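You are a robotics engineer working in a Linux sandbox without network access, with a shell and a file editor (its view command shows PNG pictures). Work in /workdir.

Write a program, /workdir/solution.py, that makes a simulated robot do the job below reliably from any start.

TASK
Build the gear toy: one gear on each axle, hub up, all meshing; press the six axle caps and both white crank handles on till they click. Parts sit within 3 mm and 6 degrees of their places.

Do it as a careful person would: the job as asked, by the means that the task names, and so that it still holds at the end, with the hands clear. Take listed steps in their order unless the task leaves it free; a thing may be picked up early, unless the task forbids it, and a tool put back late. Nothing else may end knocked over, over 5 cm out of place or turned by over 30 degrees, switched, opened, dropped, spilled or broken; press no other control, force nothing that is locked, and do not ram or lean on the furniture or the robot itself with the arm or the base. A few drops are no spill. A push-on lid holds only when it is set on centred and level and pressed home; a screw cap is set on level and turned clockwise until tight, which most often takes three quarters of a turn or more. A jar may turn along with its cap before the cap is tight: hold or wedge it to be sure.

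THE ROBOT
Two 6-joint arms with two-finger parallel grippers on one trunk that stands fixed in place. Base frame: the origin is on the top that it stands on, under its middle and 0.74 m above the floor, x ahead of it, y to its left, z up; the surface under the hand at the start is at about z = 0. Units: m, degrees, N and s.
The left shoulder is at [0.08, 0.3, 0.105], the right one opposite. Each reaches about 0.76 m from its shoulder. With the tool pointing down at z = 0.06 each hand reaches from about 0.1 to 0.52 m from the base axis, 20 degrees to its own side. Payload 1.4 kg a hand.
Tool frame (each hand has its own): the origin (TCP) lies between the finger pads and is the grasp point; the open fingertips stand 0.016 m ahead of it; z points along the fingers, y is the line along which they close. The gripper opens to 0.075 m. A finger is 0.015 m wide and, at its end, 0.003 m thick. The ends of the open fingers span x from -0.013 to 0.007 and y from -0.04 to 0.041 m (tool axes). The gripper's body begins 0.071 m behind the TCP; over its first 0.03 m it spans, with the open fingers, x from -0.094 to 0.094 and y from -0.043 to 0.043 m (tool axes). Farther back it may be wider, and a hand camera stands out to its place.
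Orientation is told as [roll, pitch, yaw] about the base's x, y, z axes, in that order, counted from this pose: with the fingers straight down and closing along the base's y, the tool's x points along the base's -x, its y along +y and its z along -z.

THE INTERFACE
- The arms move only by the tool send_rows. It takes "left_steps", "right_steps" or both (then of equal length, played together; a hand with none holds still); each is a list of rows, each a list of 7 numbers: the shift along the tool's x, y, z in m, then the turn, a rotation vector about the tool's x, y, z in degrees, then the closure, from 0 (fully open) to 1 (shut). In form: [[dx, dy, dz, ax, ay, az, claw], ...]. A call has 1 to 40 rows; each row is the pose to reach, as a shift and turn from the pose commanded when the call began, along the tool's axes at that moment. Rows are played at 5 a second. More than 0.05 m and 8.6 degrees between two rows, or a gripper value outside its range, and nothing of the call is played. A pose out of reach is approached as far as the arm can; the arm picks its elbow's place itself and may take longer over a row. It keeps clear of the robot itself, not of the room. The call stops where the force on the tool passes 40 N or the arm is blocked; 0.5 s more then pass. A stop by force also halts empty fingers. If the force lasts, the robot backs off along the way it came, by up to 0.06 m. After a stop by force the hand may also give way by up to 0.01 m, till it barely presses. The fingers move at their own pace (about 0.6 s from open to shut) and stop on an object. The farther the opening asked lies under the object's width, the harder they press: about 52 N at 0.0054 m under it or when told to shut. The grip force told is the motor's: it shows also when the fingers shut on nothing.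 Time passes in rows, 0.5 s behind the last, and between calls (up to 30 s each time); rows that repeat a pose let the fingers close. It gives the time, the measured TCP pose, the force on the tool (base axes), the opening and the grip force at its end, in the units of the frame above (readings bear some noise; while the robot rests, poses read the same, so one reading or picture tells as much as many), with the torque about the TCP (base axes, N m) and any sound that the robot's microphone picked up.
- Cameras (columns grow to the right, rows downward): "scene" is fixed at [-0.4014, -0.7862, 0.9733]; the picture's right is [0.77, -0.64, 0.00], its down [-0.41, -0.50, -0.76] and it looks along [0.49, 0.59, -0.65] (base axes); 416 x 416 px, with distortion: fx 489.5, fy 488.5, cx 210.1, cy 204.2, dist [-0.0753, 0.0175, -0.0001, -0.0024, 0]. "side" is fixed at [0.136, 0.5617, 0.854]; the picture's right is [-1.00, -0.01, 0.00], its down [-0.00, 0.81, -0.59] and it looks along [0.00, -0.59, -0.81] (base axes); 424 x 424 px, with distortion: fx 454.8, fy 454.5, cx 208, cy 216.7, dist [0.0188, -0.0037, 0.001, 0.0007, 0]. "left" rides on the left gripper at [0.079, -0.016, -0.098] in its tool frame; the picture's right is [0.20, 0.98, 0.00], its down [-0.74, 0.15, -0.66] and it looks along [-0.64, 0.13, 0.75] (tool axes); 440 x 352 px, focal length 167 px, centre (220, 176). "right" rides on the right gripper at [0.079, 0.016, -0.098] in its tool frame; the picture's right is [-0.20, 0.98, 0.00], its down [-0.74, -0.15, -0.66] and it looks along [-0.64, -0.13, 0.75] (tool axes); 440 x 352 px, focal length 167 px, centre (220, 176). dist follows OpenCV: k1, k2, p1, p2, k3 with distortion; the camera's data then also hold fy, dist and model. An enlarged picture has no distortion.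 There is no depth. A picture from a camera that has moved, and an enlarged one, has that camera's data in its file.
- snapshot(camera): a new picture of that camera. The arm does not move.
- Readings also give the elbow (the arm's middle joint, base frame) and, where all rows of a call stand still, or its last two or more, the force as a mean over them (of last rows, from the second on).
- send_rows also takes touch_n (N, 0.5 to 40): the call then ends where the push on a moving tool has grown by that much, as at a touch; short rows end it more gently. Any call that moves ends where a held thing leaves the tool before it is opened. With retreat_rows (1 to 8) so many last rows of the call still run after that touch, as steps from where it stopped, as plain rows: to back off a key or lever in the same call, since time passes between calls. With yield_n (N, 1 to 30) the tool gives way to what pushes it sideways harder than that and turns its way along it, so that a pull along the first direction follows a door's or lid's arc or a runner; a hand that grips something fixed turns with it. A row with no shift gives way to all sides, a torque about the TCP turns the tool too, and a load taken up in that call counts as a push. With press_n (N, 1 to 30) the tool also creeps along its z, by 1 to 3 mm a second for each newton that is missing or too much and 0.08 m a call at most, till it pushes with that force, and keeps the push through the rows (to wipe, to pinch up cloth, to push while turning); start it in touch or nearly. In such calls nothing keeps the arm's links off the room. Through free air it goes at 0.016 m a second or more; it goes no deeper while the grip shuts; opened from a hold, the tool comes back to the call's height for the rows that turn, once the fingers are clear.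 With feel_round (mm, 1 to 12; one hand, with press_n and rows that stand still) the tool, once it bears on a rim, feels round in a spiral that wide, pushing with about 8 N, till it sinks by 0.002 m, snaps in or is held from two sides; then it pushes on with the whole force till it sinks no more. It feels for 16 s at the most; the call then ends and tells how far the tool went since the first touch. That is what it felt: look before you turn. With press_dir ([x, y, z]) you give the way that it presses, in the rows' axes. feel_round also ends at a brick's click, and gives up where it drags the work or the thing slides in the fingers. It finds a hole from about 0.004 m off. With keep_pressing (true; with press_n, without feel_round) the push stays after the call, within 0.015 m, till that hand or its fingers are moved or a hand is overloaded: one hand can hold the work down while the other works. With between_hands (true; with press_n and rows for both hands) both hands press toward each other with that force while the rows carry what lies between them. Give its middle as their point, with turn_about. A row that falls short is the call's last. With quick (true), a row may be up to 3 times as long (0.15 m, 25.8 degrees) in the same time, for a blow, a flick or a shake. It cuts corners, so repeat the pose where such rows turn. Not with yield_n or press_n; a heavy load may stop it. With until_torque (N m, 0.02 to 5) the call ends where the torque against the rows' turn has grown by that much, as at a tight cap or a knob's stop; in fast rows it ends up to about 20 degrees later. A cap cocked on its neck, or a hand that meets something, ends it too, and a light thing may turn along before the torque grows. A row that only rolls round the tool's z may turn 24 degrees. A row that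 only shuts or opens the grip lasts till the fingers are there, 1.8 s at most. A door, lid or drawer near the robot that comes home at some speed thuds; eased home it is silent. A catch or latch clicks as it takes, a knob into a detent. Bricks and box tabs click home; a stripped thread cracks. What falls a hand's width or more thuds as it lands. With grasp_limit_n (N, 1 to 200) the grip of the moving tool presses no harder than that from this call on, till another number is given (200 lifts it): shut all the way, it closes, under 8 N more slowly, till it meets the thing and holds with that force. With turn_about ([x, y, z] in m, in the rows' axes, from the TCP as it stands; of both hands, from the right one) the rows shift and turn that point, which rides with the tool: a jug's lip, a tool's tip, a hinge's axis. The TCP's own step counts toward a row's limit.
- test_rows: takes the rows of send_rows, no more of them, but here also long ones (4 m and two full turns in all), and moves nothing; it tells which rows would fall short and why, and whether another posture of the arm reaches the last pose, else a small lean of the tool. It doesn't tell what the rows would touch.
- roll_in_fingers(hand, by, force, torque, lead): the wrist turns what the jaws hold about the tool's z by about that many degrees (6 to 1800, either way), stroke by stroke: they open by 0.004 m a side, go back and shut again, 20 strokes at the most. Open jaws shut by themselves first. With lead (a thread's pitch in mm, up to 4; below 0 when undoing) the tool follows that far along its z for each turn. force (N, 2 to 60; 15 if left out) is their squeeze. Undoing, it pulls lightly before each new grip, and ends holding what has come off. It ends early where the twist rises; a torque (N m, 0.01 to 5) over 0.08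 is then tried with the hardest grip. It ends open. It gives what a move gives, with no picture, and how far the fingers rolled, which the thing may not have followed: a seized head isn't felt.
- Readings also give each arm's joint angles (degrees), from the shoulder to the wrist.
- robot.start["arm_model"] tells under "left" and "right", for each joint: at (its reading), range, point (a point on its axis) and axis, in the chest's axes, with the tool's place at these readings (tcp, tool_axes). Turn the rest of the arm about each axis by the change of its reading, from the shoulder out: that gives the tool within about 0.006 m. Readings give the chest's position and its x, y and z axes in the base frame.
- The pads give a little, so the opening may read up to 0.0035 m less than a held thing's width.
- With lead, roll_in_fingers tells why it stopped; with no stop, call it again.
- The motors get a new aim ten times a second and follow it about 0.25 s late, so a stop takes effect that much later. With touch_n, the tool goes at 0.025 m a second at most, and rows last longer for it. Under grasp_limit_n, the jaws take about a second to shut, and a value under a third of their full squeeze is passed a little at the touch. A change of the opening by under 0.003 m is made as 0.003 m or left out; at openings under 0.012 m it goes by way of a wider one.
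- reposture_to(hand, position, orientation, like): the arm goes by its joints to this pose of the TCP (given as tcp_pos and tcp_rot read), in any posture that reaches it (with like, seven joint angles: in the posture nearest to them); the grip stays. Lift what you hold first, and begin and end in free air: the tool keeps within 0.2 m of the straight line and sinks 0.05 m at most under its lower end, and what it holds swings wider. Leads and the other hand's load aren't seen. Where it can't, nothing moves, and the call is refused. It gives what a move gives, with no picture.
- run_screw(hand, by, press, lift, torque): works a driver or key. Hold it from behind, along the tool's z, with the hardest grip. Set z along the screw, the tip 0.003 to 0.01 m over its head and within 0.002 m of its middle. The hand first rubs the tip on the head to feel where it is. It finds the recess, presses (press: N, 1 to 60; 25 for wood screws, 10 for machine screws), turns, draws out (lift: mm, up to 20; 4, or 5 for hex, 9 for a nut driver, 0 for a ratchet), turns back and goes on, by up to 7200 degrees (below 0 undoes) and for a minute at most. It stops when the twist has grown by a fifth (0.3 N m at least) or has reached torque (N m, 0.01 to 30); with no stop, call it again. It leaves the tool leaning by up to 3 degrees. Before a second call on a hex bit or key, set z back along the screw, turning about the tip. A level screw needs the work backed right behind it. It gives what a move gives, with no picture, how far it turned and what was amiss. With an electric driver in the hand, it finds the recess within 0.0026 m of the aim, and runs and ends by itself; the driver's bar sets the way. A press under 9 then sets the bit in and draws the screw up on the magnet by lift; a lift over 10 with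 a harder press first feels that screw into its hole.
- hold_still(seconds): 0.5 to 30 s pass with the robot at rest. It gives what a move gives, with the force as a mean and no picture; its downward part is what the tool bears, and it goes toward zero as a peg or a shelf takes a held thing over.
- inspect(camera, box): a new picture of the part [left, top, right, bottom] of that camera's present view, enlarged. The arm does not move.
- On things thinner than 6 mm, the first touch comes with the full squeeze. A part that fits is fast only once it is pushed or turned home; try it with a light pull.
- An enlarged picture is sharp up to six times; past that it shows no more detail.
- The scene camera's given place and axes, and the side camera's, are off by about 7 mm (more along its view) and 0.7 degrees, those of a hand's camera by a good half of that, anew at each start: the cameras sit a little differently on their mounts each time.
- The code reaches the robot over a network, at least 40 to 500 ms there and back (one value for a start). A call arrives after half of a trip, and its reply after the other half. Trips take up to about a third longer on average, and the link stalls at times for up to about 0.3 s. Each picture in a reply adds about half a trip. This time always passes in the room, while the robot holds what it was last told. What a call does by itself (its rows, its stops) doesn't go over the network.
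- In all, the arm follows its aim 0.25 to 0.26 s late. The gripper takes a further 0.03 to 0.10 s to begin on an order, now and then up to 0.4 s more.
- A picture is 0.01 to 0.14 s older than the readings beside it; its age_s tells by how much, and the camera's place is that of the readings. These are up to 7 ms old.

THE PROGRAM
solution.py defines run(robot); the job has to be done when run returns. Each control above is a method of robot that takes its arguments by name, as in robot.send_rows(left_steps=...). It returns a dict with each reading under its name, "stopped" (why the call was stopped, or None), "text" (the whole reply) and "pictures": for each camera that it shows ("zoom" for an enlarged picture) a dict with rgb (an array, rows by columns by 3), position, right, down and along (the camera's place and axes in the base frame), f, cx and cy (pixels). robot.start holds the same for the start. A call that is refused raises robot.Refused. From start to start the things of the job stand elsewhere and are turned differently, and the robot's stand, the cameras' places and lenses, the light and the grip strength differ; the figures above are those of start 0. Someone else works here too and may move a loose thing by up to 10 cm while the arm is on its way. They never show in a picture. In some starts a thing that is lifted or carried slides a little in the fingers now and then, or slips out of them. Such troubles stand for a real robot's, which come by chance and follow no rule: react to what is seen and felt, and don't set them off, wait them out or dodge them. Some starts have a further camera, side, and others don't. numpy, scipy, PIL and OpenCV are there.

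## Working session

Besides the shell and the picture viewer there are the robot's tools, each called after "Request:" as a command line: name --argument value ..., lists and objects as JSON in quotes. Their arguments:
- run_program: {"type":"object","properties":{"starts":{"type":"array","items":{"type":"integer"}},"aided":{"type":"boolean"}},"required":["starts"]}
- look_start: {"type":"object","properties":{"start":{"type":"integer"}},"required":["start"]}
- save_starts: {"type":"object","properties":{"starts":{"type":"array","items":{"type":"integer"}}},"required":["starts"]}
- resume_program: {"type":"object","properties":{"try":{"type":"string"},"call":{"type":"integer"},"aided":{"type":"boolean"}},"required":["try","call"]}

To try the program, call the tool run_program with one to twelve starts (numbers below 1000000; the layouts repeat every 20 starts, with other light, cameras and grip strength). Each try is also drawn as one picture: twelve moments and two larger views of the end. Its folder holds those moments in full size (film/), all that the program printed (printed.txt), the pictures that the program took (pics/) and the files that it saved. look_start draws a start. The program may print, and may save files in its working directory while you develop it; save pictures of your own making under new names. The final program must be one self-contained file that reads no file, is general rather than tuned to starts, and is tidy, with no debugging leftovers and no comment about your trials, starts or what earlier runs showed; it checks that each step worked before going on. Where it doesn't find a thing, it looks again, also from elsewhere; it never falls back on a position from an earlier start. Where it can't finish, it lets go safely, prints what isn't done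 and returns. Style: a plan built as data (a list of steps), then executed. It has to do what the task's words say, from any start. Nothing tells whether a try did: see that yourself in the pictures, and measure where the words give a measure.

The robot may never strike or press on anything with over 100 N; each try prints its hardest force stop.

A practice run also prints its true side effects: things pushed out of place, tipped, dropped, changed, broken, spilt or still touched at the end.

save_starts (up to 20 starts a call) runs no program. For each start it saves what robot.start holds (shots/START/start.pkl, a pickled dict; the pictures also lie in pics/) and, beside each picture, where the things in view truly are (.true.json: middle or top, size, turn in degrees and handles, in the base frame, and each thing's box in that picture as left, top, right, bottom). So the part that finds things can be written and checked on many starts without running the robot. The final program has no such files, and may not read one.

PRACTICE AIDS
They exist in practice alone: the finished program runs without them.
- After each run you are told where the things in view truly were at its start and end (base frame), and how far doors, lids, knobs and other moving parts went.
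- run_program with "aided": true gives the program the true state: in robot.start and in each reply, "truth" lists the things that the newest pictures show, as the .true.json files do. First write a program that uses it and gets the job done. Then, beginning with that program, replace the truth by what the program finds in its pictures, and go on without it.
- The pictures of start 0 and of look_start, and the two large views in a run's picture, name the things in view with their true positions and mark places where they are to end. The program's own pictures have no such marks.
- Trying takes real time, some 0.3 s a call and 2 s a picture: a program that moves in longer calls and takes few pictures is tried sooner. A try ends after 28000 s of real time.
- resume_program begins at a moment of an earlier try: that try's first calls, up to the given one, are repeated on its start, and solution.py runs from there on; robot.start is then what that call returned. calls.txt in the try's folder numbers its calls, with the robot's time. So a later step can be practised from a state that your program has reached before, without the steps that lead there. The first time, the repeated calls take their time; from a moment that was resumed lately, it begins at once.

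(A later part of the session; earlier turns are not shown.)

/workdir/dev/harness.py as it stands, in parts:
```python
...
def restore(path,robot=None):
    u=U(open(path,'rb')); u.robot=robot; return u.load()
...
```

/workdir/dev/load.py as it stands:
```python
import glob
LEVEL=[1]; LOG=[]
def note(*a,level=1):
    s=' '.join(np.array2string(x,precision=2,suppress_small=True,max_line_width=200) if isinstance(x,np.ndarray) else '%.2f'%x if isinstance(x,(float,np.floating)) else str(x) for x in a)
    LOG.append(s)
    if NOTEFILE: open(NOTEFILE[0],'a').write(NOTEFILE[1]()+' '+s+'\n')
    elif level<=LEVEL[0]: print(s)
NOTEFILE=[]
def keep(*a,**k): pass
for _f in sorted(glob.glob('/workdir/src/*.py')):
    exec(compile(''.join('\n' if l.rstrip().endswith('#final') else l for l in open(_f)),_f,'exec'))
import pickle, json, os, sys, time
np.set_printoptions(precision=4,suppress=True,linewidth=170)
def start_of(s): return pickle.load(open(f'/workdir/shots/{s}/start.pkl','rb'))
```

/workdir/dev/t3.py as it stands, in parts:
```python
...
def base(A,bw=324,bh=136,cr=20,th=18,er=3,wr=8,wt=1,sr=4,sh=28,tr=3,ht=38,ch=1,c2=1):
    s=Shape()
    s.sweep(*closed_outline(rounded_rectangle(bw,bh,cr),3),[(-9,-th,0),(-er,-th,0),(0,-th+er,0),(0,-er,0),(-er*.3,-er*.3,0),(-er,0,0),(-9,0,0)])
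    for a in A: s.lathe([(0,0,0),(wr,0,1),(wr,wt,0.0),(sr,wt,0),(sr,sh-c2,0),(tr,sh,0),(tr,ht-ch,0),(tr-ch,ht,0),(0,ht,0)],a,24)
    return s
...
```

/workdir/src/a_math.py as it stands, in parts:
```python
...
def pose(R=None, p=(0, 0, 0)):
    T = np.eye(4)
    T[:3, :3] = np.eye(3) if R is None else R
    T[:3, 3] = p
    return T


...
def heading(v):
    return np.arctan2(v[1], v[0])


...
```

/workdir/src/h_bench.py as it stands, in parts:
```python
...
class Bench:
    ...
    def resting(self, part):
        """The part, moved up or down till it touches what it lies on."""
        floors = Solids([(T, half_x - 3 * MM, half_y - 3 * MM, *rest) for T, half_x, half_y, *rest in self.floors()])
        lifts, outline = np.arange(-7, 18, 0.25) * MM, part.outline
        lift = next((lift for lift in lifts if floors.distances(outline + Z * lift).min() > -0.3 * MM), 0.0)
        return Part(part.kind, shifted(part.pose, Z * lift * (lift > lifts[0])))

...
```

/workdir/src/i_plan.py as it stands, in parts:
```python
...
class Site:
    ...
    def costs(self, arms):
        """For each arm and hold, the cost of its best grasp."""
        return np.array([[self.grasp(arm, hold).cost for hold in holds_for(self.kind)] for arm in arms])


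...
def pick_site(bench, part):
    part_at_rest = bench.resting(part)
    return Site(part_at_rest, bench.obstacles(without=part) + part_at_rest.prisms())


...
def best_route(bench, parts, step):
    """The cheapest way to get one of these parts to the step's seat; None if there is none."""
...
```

```bash
cd /workdir; cat src/k_build.py
```

```text
# ---------------------------------------------------------------- handling the parts

HOVER = 4 * MM
HELD_PRESS, FINGERTIP_PRESS = 24, 32  # N; a part slides in the fingers under more than the first
ROUNDS = 24  # of taking a part, for one step
FAILED_COST, REFUSED_COST = 8, 30  # of a grasp that went wrong, and of one that the robot cannot take up


def gripped(kind, T):
    """A part's pose in the tool's frame once the fingers have centred it."""
    by_its_ends = abs(T[1, 2]) > 0.7
    axis, across = (Y * np.sign(T[1, 2]), X) if by_its_ends else (unit(T[:3, 2] * [1, 0, 1]), Y)
    R = rot_between(T[:3, 2], axis) @ T[:3, :3] if kind.teeth else np.c_[np.cross(across, axis), across, axis]
    return pose(R, kind.middle(T) * [1, 0, 1] - axis * kind.height / 2)


def lowest_fingertip(tool, gap):
    return apply(tool, finger_rings(gap)[:, 0].reshape(-1, 3))[:, 2].min()


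class Builder:
    """Carries out steps."""

    def __init__(self, scout, errors):
        self.scout, self.bench, self.errors = scout, scout.bench, errors
        self.grasp = None  # the one that is being tried
        self.clicks = 0  # as many as the hand had heard before it set the latest part on

    def carry_out(self, step):
        """Tells whether the step got done."""
        troubled = False
        for _ in range(ROUNDS):
            try:
                if troubled:
                    self.recover()
                troubled = False
                if step not in self.bench.mounted:
                    parts = self.scout.parts_of(step.kind)
                    if not parts:
                        print(f"No {step.kind.name} is to be seen.")
                        break
                    self.advance(step, parts)
                if step in self.bench.mounted:
                    self.confirm(step)
                    return True
            except self.errors as trouble:
                print(f"{step}: {trouble}")  #final
                note("TROUBLE", step, trouble)  #dev
                troubled = True
                if self.grasp:
                    self.grasp.arm.shunned.append((self.grasp.tool, FAILED_COST))
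            finally:
                self.grasp = None
        self.bench.mounted.pop(step, None)
        return False

    def advance(self, step, parts):
        """Takes one of the parts to the step's seat, or to a layover on the way there."""
        route = best_route(self.bench, parts, step)
        if route is None or route.part.tries > 2:
            return self.scout.look_anew([route.part] if route else parts)
        route.part.tries += 1
        self.take(route)
        if self.choose(route.arm, route.stops).site.seat:
            self.mount(route.arm, step)
        else:
            self.put_down(route.arm)

    def recover(self):
        """Lifts the hand that was at work clear, and puts down what it holds."""
        arm = self.scout.busy
        if not arm:
            return
        with contextlib.suppress(Trouble):
            arm.relax()
        if arm.gap < 4 * MM:
            arm.load = None
        lowest = apply(arm.tool, arm.load.outline)[:, 2].min() if arm.load else lowest_fingertip(arm.tool, arm.gap)
        if lowest < 0.09:
            arm.rise(min(0.09 - lowest, 0.04))
        if arm.load:
            part = Part(arm.load.kind, arm.tool @ arm.load.pose)
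            stops = [(way[0], 3 * (1 - way[1].pose[2, 2])) for way in layovers(self.bench, part)]
            stops += [(site_at(self.bench, part, spot, arm.aimed(spot, 10 * DEG)[:3, :3] @ arm.load.pose[:3, :3]), 20)
                      for spot in free_spots(self.bench, part)]
            self.choose(arm, stops)
            self.put_down(arm)

    # -- taking and leaving

    def adopt(self, arm, options):
        """Settles on the cheapest grasp that the robot can take up. options lists grasps, each with the cost thereafter."""
        self.scout.engage(arm)
        self.grasp = None
        for _ in range(8):
            grasp = cheapest(options())
            if not np.isfinite(grasp.cost):
                break
            if arm.can_work_at(grasp.tool, grasp.site.rise):
                self.grasp = grasp
                return grasp
            arm.shunned.append((grasp.tool, REFUSED_COST))
        raise Trouble(f"the {arm.name} hand finds no way to go on")

    def aim_at(self, route, near=None):
        """Chooses the grasp. Gives the tool's pose in it, and one from where the fingers go straight down to it."""
        part, site = route.part, pick_site(self.bench, route.part)
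        holds = [(hold, cost) for hold, cost in zip(holds_for(part.kind), route.onward) if np.isfinite(cost)]
        grasp = self.adopt(route.arm, lambda: [(site.grasp(route.arm, hold, near), cost) for hold, cost in holds])
        tool = shifted(grasp.tool, part.pose[:3, 3] - site.pose[:3, 3])
        up = unit(Z - tool[:3, 1] * tool[2, 1])
        return tool, shifted(tool, up / up[2] * (part.outline[:, 2].max() - lowest_fingertip(tool, grasp.gap) + HOVER))

    def hover_over(self, route):
        """Brings the open fingers right above the part, by looking at it. Gives the poses of aim_at."""
        arm, part, scout = route.arm, route.part, self.scout
        tool, hover = self.aim_at(route)
        arm.set_gap(self.grasp.gap)
        scout.travel(arm, arm.joints(hover) + LIFT * 4 * DEG)
        for attempt in range(5):
            T = scout.examine(arm, part.kind, part.middle, (12 if attempt == 0 else 4) * MM, part)
            if T is None:
                self.bench.loose.remove(part)
                raise Trouble(f"the {part.kind.name} is no longer where it was")
            part.pose = T
            tool, hover = self.aim_at(route, arm.goal)
            miss = apply(inverse(hover) @ arm.tool, FINGERTIP) - FINGERTIP
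            turn = np.linalg.norm(difference(hover, arm.tool)[3:])
            note(" take", arm.name, miss / MM, turn / DEG, self.grasp.gap / MM, "tool z", tool[:3, 2], "cost", self.grasp.cost, "sag", (self.grasp.site.pose[2, 3] - part.pose[2, 3]) / MM)  #dev
            if abs(self.grasp.gap - arm.gap) > 2.5 * MM:
                arm.set_gap(self.grasp.gap)
            if attempt and np.linalg.norm(miss / [2 * MM, 1.3 * MM, 3.5 * MM]) < 1 and turn < 3 * DEG:
                break
            if np.linalg.norm(miss) > 45 * MM or turn > 20 * DEG:
                scout.travel(arm, arm.joints(hover) + LIFT * 4 * DEG)
            arm.settle(hover)
        return tool, hover

    def take(self, route):
        arm, part, kind = route.arm, route.part, route.part.kind
        tool, hover = self.hover_over(route)
        arm.glide(tool)
        if arm.above(tool) > 1 * MM:
            note(" short", arm.above(tool) / MM)  #dev
            arm.glide(shifted(tool, -Z * min(arm.above(tool), 5 * MM)))
        note(" down", (apply(arm.tool, FINGERTIP) - apply(tool, FINGERTIP)) / MM)  #dev
        if arm.above(tool) > 5.5 * MM:
            arm.glide(hover)
            raise Trouble(f"the fingers do not get down around the {kind.name}")
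        hold = inverse(part.pose) @ tool
        arm.set_gap(*np.linspace(arm.gap, kind.width_in(hold) - 8 * MM, 5)[1:], 0)
        note(" grip", arm.gap / MM, arm.reply[f"{arm.name}_grasp_force"])  #dev
        if not kind.fills(arm.gap, hold):
            arm.set_gap(self.grasp.gap)
            arm.glide(hover)
            raise Trouble(f"the fingers did not close on the {kind.name}")
        self.bench.loose.remove(part)
        arm.load = Part(kind, gripped(kind, inverse(arm.tool) @ part.pose))
        arm.glide(shifted(tool, Z * self.bench.way_out(part)), 3 * MM)
        self.scout.check_load(arm, ((1.5, 0.5, 1.5), (1, 4, 1)))

    def choose(self, arm, stops):
        """Chooses where and how to leave the part, by the way it is held."""
        hold = inverse(arm.load.pose)
        grasp = self.adopt(arm, lambda: [(site.grasp(arm, hold, spare=(1.5 if site.seat else 3) * MM), cost) for site, cost in stops])
        note("leave", arm.name, "seat" if grasp.site.seat else "layover", grasp.site.pose[:3, 3] / MM, grasp.site.pose[:3, 2], "tool z", grasp.tool[:3, 2], "cost", grasp.cost)  #dev
        return grasp

    def let_go(self, arm, gap):
        """Opens the fingers and draws them up off the part, which is given back as it then lies."""
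        part = Part(arm.load.kind, arm.tool @ arm.load.pose)
        with contextlib.suppress(Trouble):
            arm.relax()
        arm.set_gap(*np.linspace(arm.gap, gap, 4)[1:])
        arm.load = None
        arm.rise(max(part.outline[:, 2].max() - lowest_fingertip(arm.tool, gap), 0) + 10 * MM)
        return part

    def put_down(self, arm):
        """Leaves the part at the chosen layover."""
        kind, grasp = arm.load.kind, self.grasp
        place = grasp.tool @ arm.load.pose
        self.scout.travel(arm, arm.joints(shifted(grasp.tool, Z * 22 * MM)))
        with contextlib.suppress(Trouble):
            self.scout.check_load(arm)
        if arm.gap < 4 * MM:
            raise Trouble(f"the {kind.name} has left the fingers")
        held = grasp.tool @ arm.load.pose
        tool = turned(grasp.tool, rot_between(held[:3, 2], place[:3, 2]), held[:3, 3])
        tool = shifted(tool, place[:3, 3] - held[:3, 3])
        arm.settle(shifted(tool, Z * 8 * MM))
        for depth in (5 * MM, 10 * MM):
            arm.glide(shifted(tool, -Z * depth), 1.5 * MM)
            note(" put", depth / MM, arm.above(tool) / MM)  #dev
            if arm.above(tool) > 3 * MM - depth:
                break
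        part = self.let_go(arm, grasp.gap + (0 if kind.teeth else 8 * MM))
        arm.move(arm.goal + LIFT * 3 * DEG)
        T = self.scout.examine(arm, kind, part.middle, 15 * MM, part)
        if T is not None:
            self.bench.loose.append(Part(kind, T))

    # -- mounting

    def go_over_seat(self, arm, step):
        tool = self.choose(arm, [(seat_site(self.bench, step), 0)]).tool
        self.scout.travel(arm, arm.joints(shifted(tool, Z * (step.kind.travel + HOVER))) + LIFT * 3 * DEG)

    def seated_tool(self, arm, step):
        """The tool pose, nearest to the present one, that has the held part on its seat."""
        seat, held = self.bench.seat(step), arm.tool @ arm.load.pose
        R = rot_between(held[:3, 2], seat[:3, 2]) @ held[:3, :3]
        if step.kind.teeth and self.bench.neighbours(step.axle):
            R = rot(seat[:3, 2] * wrapped(heading(seat[:3, 0]) - heading(R[:, 0]), 2 * np.pi / step.kind.teeth)) @ R
        return pose(R, seat[:3, 3]) @ inverse(arm.load.pose)

    def measure(self, arm, step):
        """Looks at the held part and at its seat. Tells whether the toy is where it was."""
        views = self.scout.check_base(arm, self.scout.check_load(arm, also=self.bench.seat(step)[:3, 3]))
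        for gear in self.bench.bearing_on(step) if views else ():
            self.scout.check_mounted(gear, views)
        return views is not None

    def line_up(self, arm, step):
        """Brings the held part's hole right above its axle or pin."""
        for attempt in range(7):
            if not self.measure(arm, step):
                self.scout.locate_base(arm)
                self.go_over_seat(arm, step)
                continue
            hover = shifted(self.seated_tool(arm, step), self.bench.base[:3, 2] * (step.kind.travel + HOVER))
            mouth = arm.load.pose[:3, 3]
            miss, turn = apply(arm.tool, mouth) - apply(hover, mouth), difference(arm.tool, hover)[3:]
            note(" line up", miss / MM, turn / DEG)  #dev
            close = np.linalg.norm(miss * [1, 1, 0.25]) < (0.6 + 0.2 * attempt) * MM and np.linalg.norm(turn) < 1.5 * DEG
            if close and arm.way is not None:
                return
            arm.settle(hover)
        raise Trouble(f"the {step.kind.name} does not come to rest above its seat")

    def mount(self, arm, step):
        kind, bench, self.clicks = step.kind, self.bench, arm.clicks
        self.go_over_seat(arm, step)
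        for _ in range(3):
            self.line_up(arm, step)
            hover, seated = arm.place(arm.goal), self.seated_tool(arm, step)
            seated = shifted(hover, -Z * (hover[2, 3] - seated[2, 3]))
            if (self.slide_on if kind.teeth else self.press_on)(arm, seated):
                break
            arm.relax()
            arm.glide(shifted(hover, Z * 3 * MM))
        else:
            raise Trouble(f"the {kind.name} does not go on")
        onto_base = inverse(bench.base)
        yaw = heading((onto_base @ arm.tool @ arm.load.pose)[:3, 0])
        bench.mounted[step] = pose(rot(Z * yaw), (onto_base @ bench.seat(step))[:3, 3])
        self.let_go(arm, self.grasp.gap)

    def confirm(self, step):
        """Makes sure of a part that was set on: a gear has to show on its seat, the others have to have clicked."""
        arm, kind = self.scout.busy, step.kind
        note("MOUNTED", step, arm.clicks - self.clicks)  #dev
        for _ in range(3):
            if not kind.teeth and arm.clicks > self.clicks:
                return
            if not self.scout.is_seated(arm, step):
                del self.bench.mounted[step]
                raise Trouble(f"the {kind.name} does not sit on its seat")
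            if kind.teeth:
                return
            self.press_home(arm, step)
        if arm.clicks == self.clicks:
            print(f"{step}: it is pressed down, but no click was heard.")

    def slide_on(self, arm, seated):
        """Lowers a gear over its axle. Tells whether it went all the way."""
        travel, mouth = arm.load.kind.travel, arm.load.pose[:3, 3]
        for goal, step, most in ((travel - 12 * MM, 1.5 * MM, travel - 4 * MM), (-6 * MM, 2.5 * MM, 4 * MM)):
            arm.glide(shifted(seated, Z * goal), step)
            note(" slide", goal / MM, arm.above(seated, mouth) / MM, (apply(arm.tool, FINGERTIP) - apply(arm.place(arm.goal), FINGERTIP)) / MM, np.array(arm.reply[f"{arm.name}_wrist_force"]))  #dev
            if arm.above(seated, mouth) > most:
                return False
        return True

    @staticmethod
    def press(arm, point, forces):
        """Presses down at a point of the tool with one force after another. Tells whether there was a click.

        A slanted wrist is too weak to press straight down; it also leans along its fingers.
        """
        clicks, slant = arm.clicks, arm.tool[:3, 2] * [1, 1, 0]
        way = unit(slant) * np.clip(1.7 * (np.linalg.norm(slant) - 0.45), 0, 0.45) - Z
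        with contextlib.suppress(Trouble):
            for force in forces:
                if arm.clicks == clicks and arm.above(arm.place(arm.goal), point) > -20 * MM:
                    arm.push(way * force, point)
                    note(" press", force, (apply(arm.tool, point) - apply(arm.place(arm.goal), point)) / MM, np.array(arm.reply[f"{arm.name}_wrist_force"]), arm.clicks - clicks)  #dev
        return arm.clicks > clicks

    def press_on(self, arm, seated):
        """Sets a cap or a handle on its tip and presses till it clicks. Tells whether its hole found the tip."""
        travel, mouth = arm.load.kind.travel, arm.load.pose[:3, 3]
        arm.glide(shifted(seated, Z * (travel - 6 * MM)), 1.0 * MM)
        if self.press(arm, mouth, (2, 4, 6)):
            return True
        note(" on tip", arm.above(seated, mouth) / MM)  #dev
        if arm.above(seated, mouth) > travel - 2.5 * MM:
            return False
        self.press(arm, mouth, range(8, HELD_PRESS + 1, 2))
        return True

    def press_home(self, arm, step):
        """Presses a part that has not clicked yet down with the edge of the shut fingers."""
        top = apply(self.bench.base @ self.bench.mounted[step], Z * step.kind.height)
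        edge = FINGERTIP + X * FINGERTIP_HALF_WIDTH * 0.8
        tool = arm.least_tilted(top, range(8, 50, 5), edge)
        self.scout.travel(arm, arm.joints(shifted(tool, Z * 15 * MM)))
        arm.set_gap(0)
        for _ in range(2):
            arm.settle(shifted(tool, Z * 6 * MM))
            self.scout.check_base(arm, arm.look_closely(top, 25 * MM))
            top = apply(self.bench.base @ self.bench.mounted[step], Z * step.kind.height)
            tool = shifted(tool, top - apply(tool, edge))
        arm.glide(tool, 1.0 * MM)
        self.press(arm, edge, range(2, FINGERTIP_PRESS + 1, 2))
        arm.relax()
        arm.rise(15 * MM)
        arm.set_gap(step.kind.width + 8 * MM)

    def finish(self):
        """Leaves both hands empty and clear of the toy."""
        for _ in range(3):
            with contextlib.suppress(*self.errors):
                self.recover()
                self.scout.park()
                return
        arm = self.scout.busy
        if arm and arm.load:
            arm.set_gap(OPEN)


# ---------------------------------------------------------------- the plan

PLAN = ([Step(gear, axle) for axle, gear in enumerate(TRAIN)]
        + [Step(CAP, axle) for axle in range(len(AXLES))]
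        + [Step(HANDLE, axle) for axle, gear in enumerate(TRAIN) if gear.crank])


def run(robot):
    scout = Scout(Bench([Arm(robot, hand) for hand in HANDS]))
    builder = Builder(scout, (Trouble, robot.Refused))
    try:
        scout.calibrate()
        scout.survey()
        for step in PLAN:
            if not builder.carry_out(step):
                break
    except builder.errors as trouble:
        print(f"Stopped: {trouble}")
    builder.finish()
    left = [str(step) for step in PLAN if step not in scout.bench.mounted]
    print("Not done: " + ", ".join(left) if left else "The gear toy is built.")
```

```bash
cd /workdir/dev; cat t37.py; ls ../runs | tail -25; ls ../runs/014_start9/ck | head -30; cat vis.py
```

```text
from vis import *
import harness,load
load.LEVEL[0]=1
for s in (7,6,10,3,1,13):
    sc=harness.restore(sorted(glob.glob(f'/workdir/runs/013_start{s}/ck/*step12.pkl'))[-1]); b=sc.bench
    t0=time.process_time(); step=PLAN[12]
    r=best_route(b,[p for p in b.loose if p.kind is HANDLE],step); k=np.argmin(pick_site(b,r.part).costs([r.arm])[0]+r.onward)
    h=holds_for(HANDLE)[k]; g=cheapest([(site.grasp(r.arm,h),c) for site,c in r.stops])
    print('  ',s,r.arm.name,h[:3,2].round(2),g.site.seat,g.site.pose[:3,3].round(3),g.site.pose[:3,2].round(2),g.tool[:3,2].round(2),round(g.cost,1),'cpu %.1f'%(time.process_time()-t0))
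009_start6
009_start7
010_start7
011_start10
011_start3
011_start6
011_start7
012_start6
013_start1
013_start10
013_start13
013_start3
013_start6
013_start7
014_start0
014_start12
014_start13
014_start15
014_start16
014_start18
014_start2
014_start4
014_start5
014_start9
015_start0
0062_calibrated.pkl
0250_step0.pkl
0292_step1.pkl
0328_step2.pkl
0359_step3.pkl
0387_step4.pkl
0423_step5.pkl
0455_step6.pkl
0492_step7.pkl
0533_step8.pkl
0574_step9.pkl
0609_step10.pkl
0721_step11.pkl
0743_step12.pkl
0820_step13.pkl
1009_end.pkl
from load import *
from basic import rpy2R
def cam_of(p): 
    R=np.array([p['right'],p['down'],p['along']]).T; u,_,vt=np.linalg.svd(R); return pose(u@vt,p['position'])
def draw(view,items,scale=2,others=()):
    im=cv2.resize(view.rgb,None,fx=scale,fy=scale,interpolation=cv2.INTER_CUBIC).copy()
    for sh,T in items:
        t=trace(sh,T,view,[o for o in others if o[0] is not sh])
        for p,w in zip(t.pixels,t.weights):
            q=np.round((p+0.5)*scale-0.5).astype(int); im[q[1]:q[1]+2,q[0]:q[0]+2]=(0,255,255)
    return im
def sheet(ims,name,cols=3,labels=None,width=None):
    ims=[i.copy() for i in ims]
    if width: ims=[cv2.resize(i,(width,int(width*i.shape[0]/i.shape[1])),interpolation=cv2.INTER_AREA if width<i.shape[1] else cv2.INTER_CUBIC) for i in ims]
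    if labels:
        for i,l in zip(ims,labels): cv2.putText(i,str(l),(4,16),0,0.55,(0,0,0),3); cv2.putText(i,str(l),(4,16),0,0.55,(255,255,0),1)
    h=max(i.shape[0] for i in ims); w=max(i.shape[1] for i in ims); rows=-(-len(ims)//cols)
    W=np.zeros((rows*h,cols*w,3),'u1')
    for k,i in enumerate(ims): W[k//cols*h:k//cols*h+i.shape[0],k%cols*w:k%cols*w+i.shape[1]]=i
    cv2.imwrite('/workdir/view/'+name+'.png',W[...,::-1])
def groups(run,tag):
    """pictures taken at one posture"""
    log=pickle.load(open(f'/workdir/runs/{run}/log.pkl','rb')); out=[]; last=None
    for n,k,r,x in log:
        if n in('inspect','snapshot') and x['tag']==tag:
            p=list(r['pictures'].values())[0]
            if last!=x['state']['time']: out.append(dict(hand=k['camera'],views=[],state=x['state'],truth=r.get('truth'),start=log[0][2],run=run)); last=x['state']['time']
            out[-1]['views'].append(View(p,cam_of(p)))
    return out
def true_pose(t): return pose(rot(Z*t['yaw']*DEG),t['centre'])
def pics_of(run,lo=0,hi=10**6):
    out=[]
    for f in sorted(glob.glob(f'/workdir/runs/{run}/pics/*.json')):
        if f.endswith('.true.json'): continue
        n=int(os.path.basename(f).split('_')[0])
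        if lo<=n<=hi:
            j=json.load(open(f)); j['rgb']=cv2.imread(f[:-5]+'.png')[...,::-1].copy(); out.append((os.path.basename(f)[:-5],j))
    return out
def kept(path):
    d=pickle.load(open(path,'rb')); V=[]
    for v in d['views']:
        w=View(dict(rgb=cv2.imdecode(v['png'],1),f=v['f'],cx=v['cx'],cy=v['cy']),v['camera']); w.covered=cv2.imdecode(v['covered'],0); V.append(w)
    d['views']=V; d['kind']=None if d['kind'] is None else (GEARS+[CAP,HANDLE])[d['kind']]
    if d['kind']: d['shape']=d['kind'].shape
    T=d['truth']; d['truth']=T['things'] if isinstance(T,dict) else T
    return d
def show_kept(run,lo,hi,tags=('load',),name='a',cols=4,width=400,vi=-1,plain=False):
    ims=[];L=[]
    for f in sorted(glob.glob(f'/workdir/runs/{run}/kept/*.pkl')):
        b=os.path.basename(f)[:-4]
        if lo<=int(b[:4])<=hi and b[5:].startswith(tags):
            d=kept(f); v=d['views'][vi]; ims.append(draw(v,[] if plain else [(d['shape'],d['T'])])); L.append(b)
    if name: sheet(ims,name,cols,L,width=width)
    return ims,L
```

```bash
cd /workdir/dev; cat > t50.py <<'E'
from vis import *
import harness,load
load.LEVEL[0]=1
for s in (9,15,12,16,5):
  for nm,st in (('step0',0),('step6',6),('step12',12)):
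    g=sorted(glob.glob(f'/workdir/runs/014_start{s}/ck/*{nm}.pkl'))
    if not g: continue
    sc=harness.restore(g[-1]); b=sc.bench
    for a in b.arms: a.shunned=[]
    for p in b.loose: p.tries=0
    t0=time.process_time(); step=PLAN[st]
    parts=[p for p in b.loose if p.kind is step.kind]
    if not parts: continue
    r=best_route(b,parts,step)
    print('  ',s,nm,r and r.arm.name,'cpu %.1f'%(time.process_time()-t0), [np.round(pick_site(b,p).costs(b.arms).min(),1) for p in parts])
E
python t50.py 2>&1 | cut -c1-200
```

```text
route purple gear at axle 1 [1.37  inf] direct [1.37  inf] from [324.73 271.37  22.06] [0.01 0.   1.  ]
   9 step0 left cpu 0.0 [np.float64(1.2)]
route axle cap at axle 1 [0.16 0.82] direct [0.16 0.82] from [ 192.58 -112.4    18.14] [0. 0. 1.]
   9 step6 left cpu 0.4 [np.float64(0.0), np.float64(0.0), np.float64(0.2), np.float64(0.2), np.float64(0.0), np.float64(0.1)]
route crank handle at axle 3 [ inf 7.93] direct [  inf 20.03] from [ 464.39 -232.1    15.02] [-1.    0.07  0.02]
   9 step12 right cpu 4.6 [np.float64(0.0), np.float64(0.1)]
route purple gear at axle 1 [1.54  inf] direct [1.54  inf] from [320.34 422.18  22.43] [ 0.01 -0.    1.  ]
   15 step0 left cpu 0.0 [np.float64(1.2)]
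route axle cap at axle 1 [0.3  0.29] direct [0.3  0.29] from [278.08  33.47  15.79] [ 0.01 -0.    1.  ]
   15 step6 right cpu 0.4 [np.float64(0.0), np.float64(0.0), np.float64(0.0), np.float64(0.1), np.float64(0.1), np.float64(0.0)]
route crank handle at axle 3 [7.91  inf] direct [21.63   inf] from [392.91 279.27  15.01] [-0.87  0.5   0.03]
   15 step12 left cpu 4.6 [np.float64(0.5), np.float64(0.0)]
route purple gear at axle 1 [2.75  inf] direct [2.75  inf] from [318.25 318.59  21.23] [0.01 0.   1.  ]
   12 step0 left cpu 0.0 [np.float64(1.2)]
route axle cap at axle 1 [2.02 0.08] direct [2.02 0.08] from [164.27  97.12  17.59] [ 0.01 -0.01  1.  ]
   12 step6 right cpu 0.4 [np.float64(0.0), np.float64(0.0), np.float64(0.0), np.float64(0.0), np.float64(0.1), np.float64(0.3)]
route crank handle at axle 3 [  inf 12.05] direct [  inf 35.25] from [ 456.73 -208.63   15.64] [-0.71 -0.7   0.03]
   12 step12 right cpu 4.6 [np.float64(0.1), np.float64(0.1)]
route purple gear at axle 1 [1.52  inf] direct [1.52  inf] from [406.34 406.36  21.96] [ 0.01 -0.    1.  ]
   16 step0 left cpu 0.0 [np.float64(1.2)]
route axle cap at axle 1 [0.29 0.28] direct [0.29 0.28] from [230.96 -84.86  16.85] [ 0.01 -0.    1.  ]
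   16 step6 right cpu 0.4 [np.float64(0.0), np.float64(0.0), np.float64(0.0), np.float64(0.0), np.float64(2.0), np.float64(0.0)]
route crank handle at axle 3 [11.97   inf] direct [45.19   inf] from [507.36 202.55  11.67] [-0.99  0.15  0.03]
   16 step12 left cpu 4.6 [np.float64(0.0), np.float64(0.5)]
route purple gear at axle 1 [2.79  inf] direct [2.79  inf] from [356.47 306.26  20.3 ] [0. 0. 1.]
   5 step0 left cpu 0.0 [np.float64(1.2)]
route axle cap at axle 1 [2.44 0.06] direct [2.44 0.06] from [195.1   -4.91  17.29] [ 0.01 -0.    1.  ]
   5 step6 right cpu 0.5 [np.float64(0.0), np.float64(0.0), np.float64(0.0), np.float64(0.1), np.float64(0.0), np.float64(inf)]
route crank handle at axle 3 [ 8.62 11.91] direct [20.82   inf] from [ 465.13 -122.78   16.37] [0.06 1.   0.03]
   5 step12 left cpu 4.9 [np.float64(0.1), np.float64(0.2)]
```

```bash
cd /workdir/dev; cat > t51.py <<'E'
from vis import *
import harness,load
load.LEVEL[0]=1
sc=harness.restore(sorted(glob.glob(f'/workdir/runs/014_start5/ck/*step6.pkl'))[-1]); b=sc.bench
for a in b.arms: a.shunned=[]
print(b.mat[:3,3], heading(b.mat[:3,0])/DEG, b.base[:3,3])
for p in b.loose:
    p.tries=0
    print(p.kind.name,p.middle/MM,p.pose[:3,2], b.resting(p).middle/MM, pick_site(b,p).costs(b.arms).min(1))
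E
python t51.py 2>&1 | cut -c1-200; grep -n "found axle cap" ../runs/014_start5/notes.txt | head -12; python - <<'E'
import json,glob
j=json.load(open(sorted(glob.glob('/workdir/shots/5/pics/*scene*.true.json'))[0]))
T=j['things'] if isinstance(j,dict) else j
for t in T:
    if 'cap' in t['name']: print({k:t[k] for k in t if k in('name','centre','size','yaw','tilt','middle')})
E
```

```text
[ 0.3165 -0.041   0.009 ] 0.1909387986585965 [ 0.3414 -0.0391  0.0309]
crank handle [ 465.1272 -122.7793   16.3727] [0.06   0.9979 0.025 ] [ 465.1272 -122.7793   15.8727] [1.7176 0.0874]
crank handle [495.2203 145.7249   7.2032] [ 0.8101  0.5433 -0.2204] [495.2203 145.7249  11.4532] [0.1619    inf]
axle cap [ 238.0031 -135.0026   23.6189] [-0.0132  0.0103  0.9999] [ 238.0031 -135.0026   23.6189] [0.104  0.0101]
axle cap [195.0973  -4.9123  17.2908] [ 0.0059 -0.0034  1.    ] [195.0973  -4.9123  15.5408] [0.0102 0.0094]
axle cap [110.6254  87.6047   7.2802] [ 0.0017 -0.0039  1.    ] [110.6254  87.6047   6.5302] [0.007  0.0842]
axle cap [ 137.6052 -117.2219   -1.6649] [ 0.2759  0.1492 -0.9495] [ 137.6052 -117.2219    8.5851] [0.1855 0.0558]
axle cap [ 199.3193 -195.4509   17.8081] [0.0001 0.0055 1.    ] [ 199.3193 -195.4509   15.5581] [0.2619 0.0136]
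axle cap [ 255.6744 -132.5591    0.3134] [ 0.8199  0.5124 -0.2556] [ 255.6744 -132.5591    0.3134] [inf inf]
42: 112   106 found axle cap [ 238.   -135.     23.62] [-0.01  0.01  1.  ]
45: 116   106 found axle cap [195.1   -4.91  17.29] [ 0.01 -0.    1.  ]
47: 118   106 found axle cap [110.63  87.6    7.28] [ 0. -0.  1.]
49: 127   114 found axle cap [ 137.61 -117.22   -1.66] [ 0.28  0.15 -0.95]
52: 131   114 found axle cap [ 199.32 -195.45   17.81] [0.   0.01 1.  ]
55: 138   114 found axle cap [ 255.67 -132.56    0.31] [ 0.82  0.51 -0.26]
{'name': 'axle cap', 'centre': [0.184, 0.193, 0.016], 'size': [0.019, 0.019, 0.014], 'yaw': -33.0, 'tilt': 0}
{'name': 'axle cap', 'centre': [0.111, 0.086, 0.007], 'size': [0.019, 0.019, 0.014], 'yaw': 145.0, 'tilt': 0}
{'name': 'axle cap', 'centre': [0.134, -0.12, 0.007], 'size': [0.019, 0.019, 0.014], 'yaw': -112.0, 'tilt': 180}
{'name': 'axle cap', 'centre': [0.241, -0.136, 0.016], 'size': [0.019, 0.019, 0.014], 'yaw': -103.0, 'tilt': 0}
{'name': 'axle cap', 'centre': [0.195, -0.005, 0.016], 'size': [0.019, 0.019, 0.014], 'yaw': 110.0, 'tilt': 0}
{'name': 'axle cap', 'centre': [0.2, -0.195, 0.016], 'size': [0.019, 0.019, 0.014], 'yaw': -71.0, 'tilt': 0}
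```

```bash
cd /workdir/dev; cat > build.py <<'E'
import glob,re,sys
out=[]
for f in sorted(glob.glob('/workdir/src/*.py')):
    for l in open(f):
        s=l.rstrip('\n')
        if s.rstrip().endswith('#dev'): continue
        s=re.sub(r'\s*#final$','',s)
        out.append(s)
text='\n'.join(out).rstrip()+'\n'
text=re.sub(r'\n{4,}','\n\n\n',text)
compile(text,'solution.py','exec')
open(sys.argv[1] if len(sys.argv)>1 else '/workdir/solution.py','w').write(text)
print(len(text.split('\n')),'lines; longest',max(map(len,text.split('\n'))))
E
python build.py /tmp/sol.py; python -m pyflakes /tmp/sol.py 2>&1 | head; grep -n "note(\|keep(" /tmp/sol.py; cp stub_main.py ../solution.py; cat ../solution.py
```

```text
2166 lines; longest 137
python3.13: No module named pyflakes
import sys; sys.path.insert(0,'/workdir/dev')
from harness import *
def run(robot): main(robot)
```

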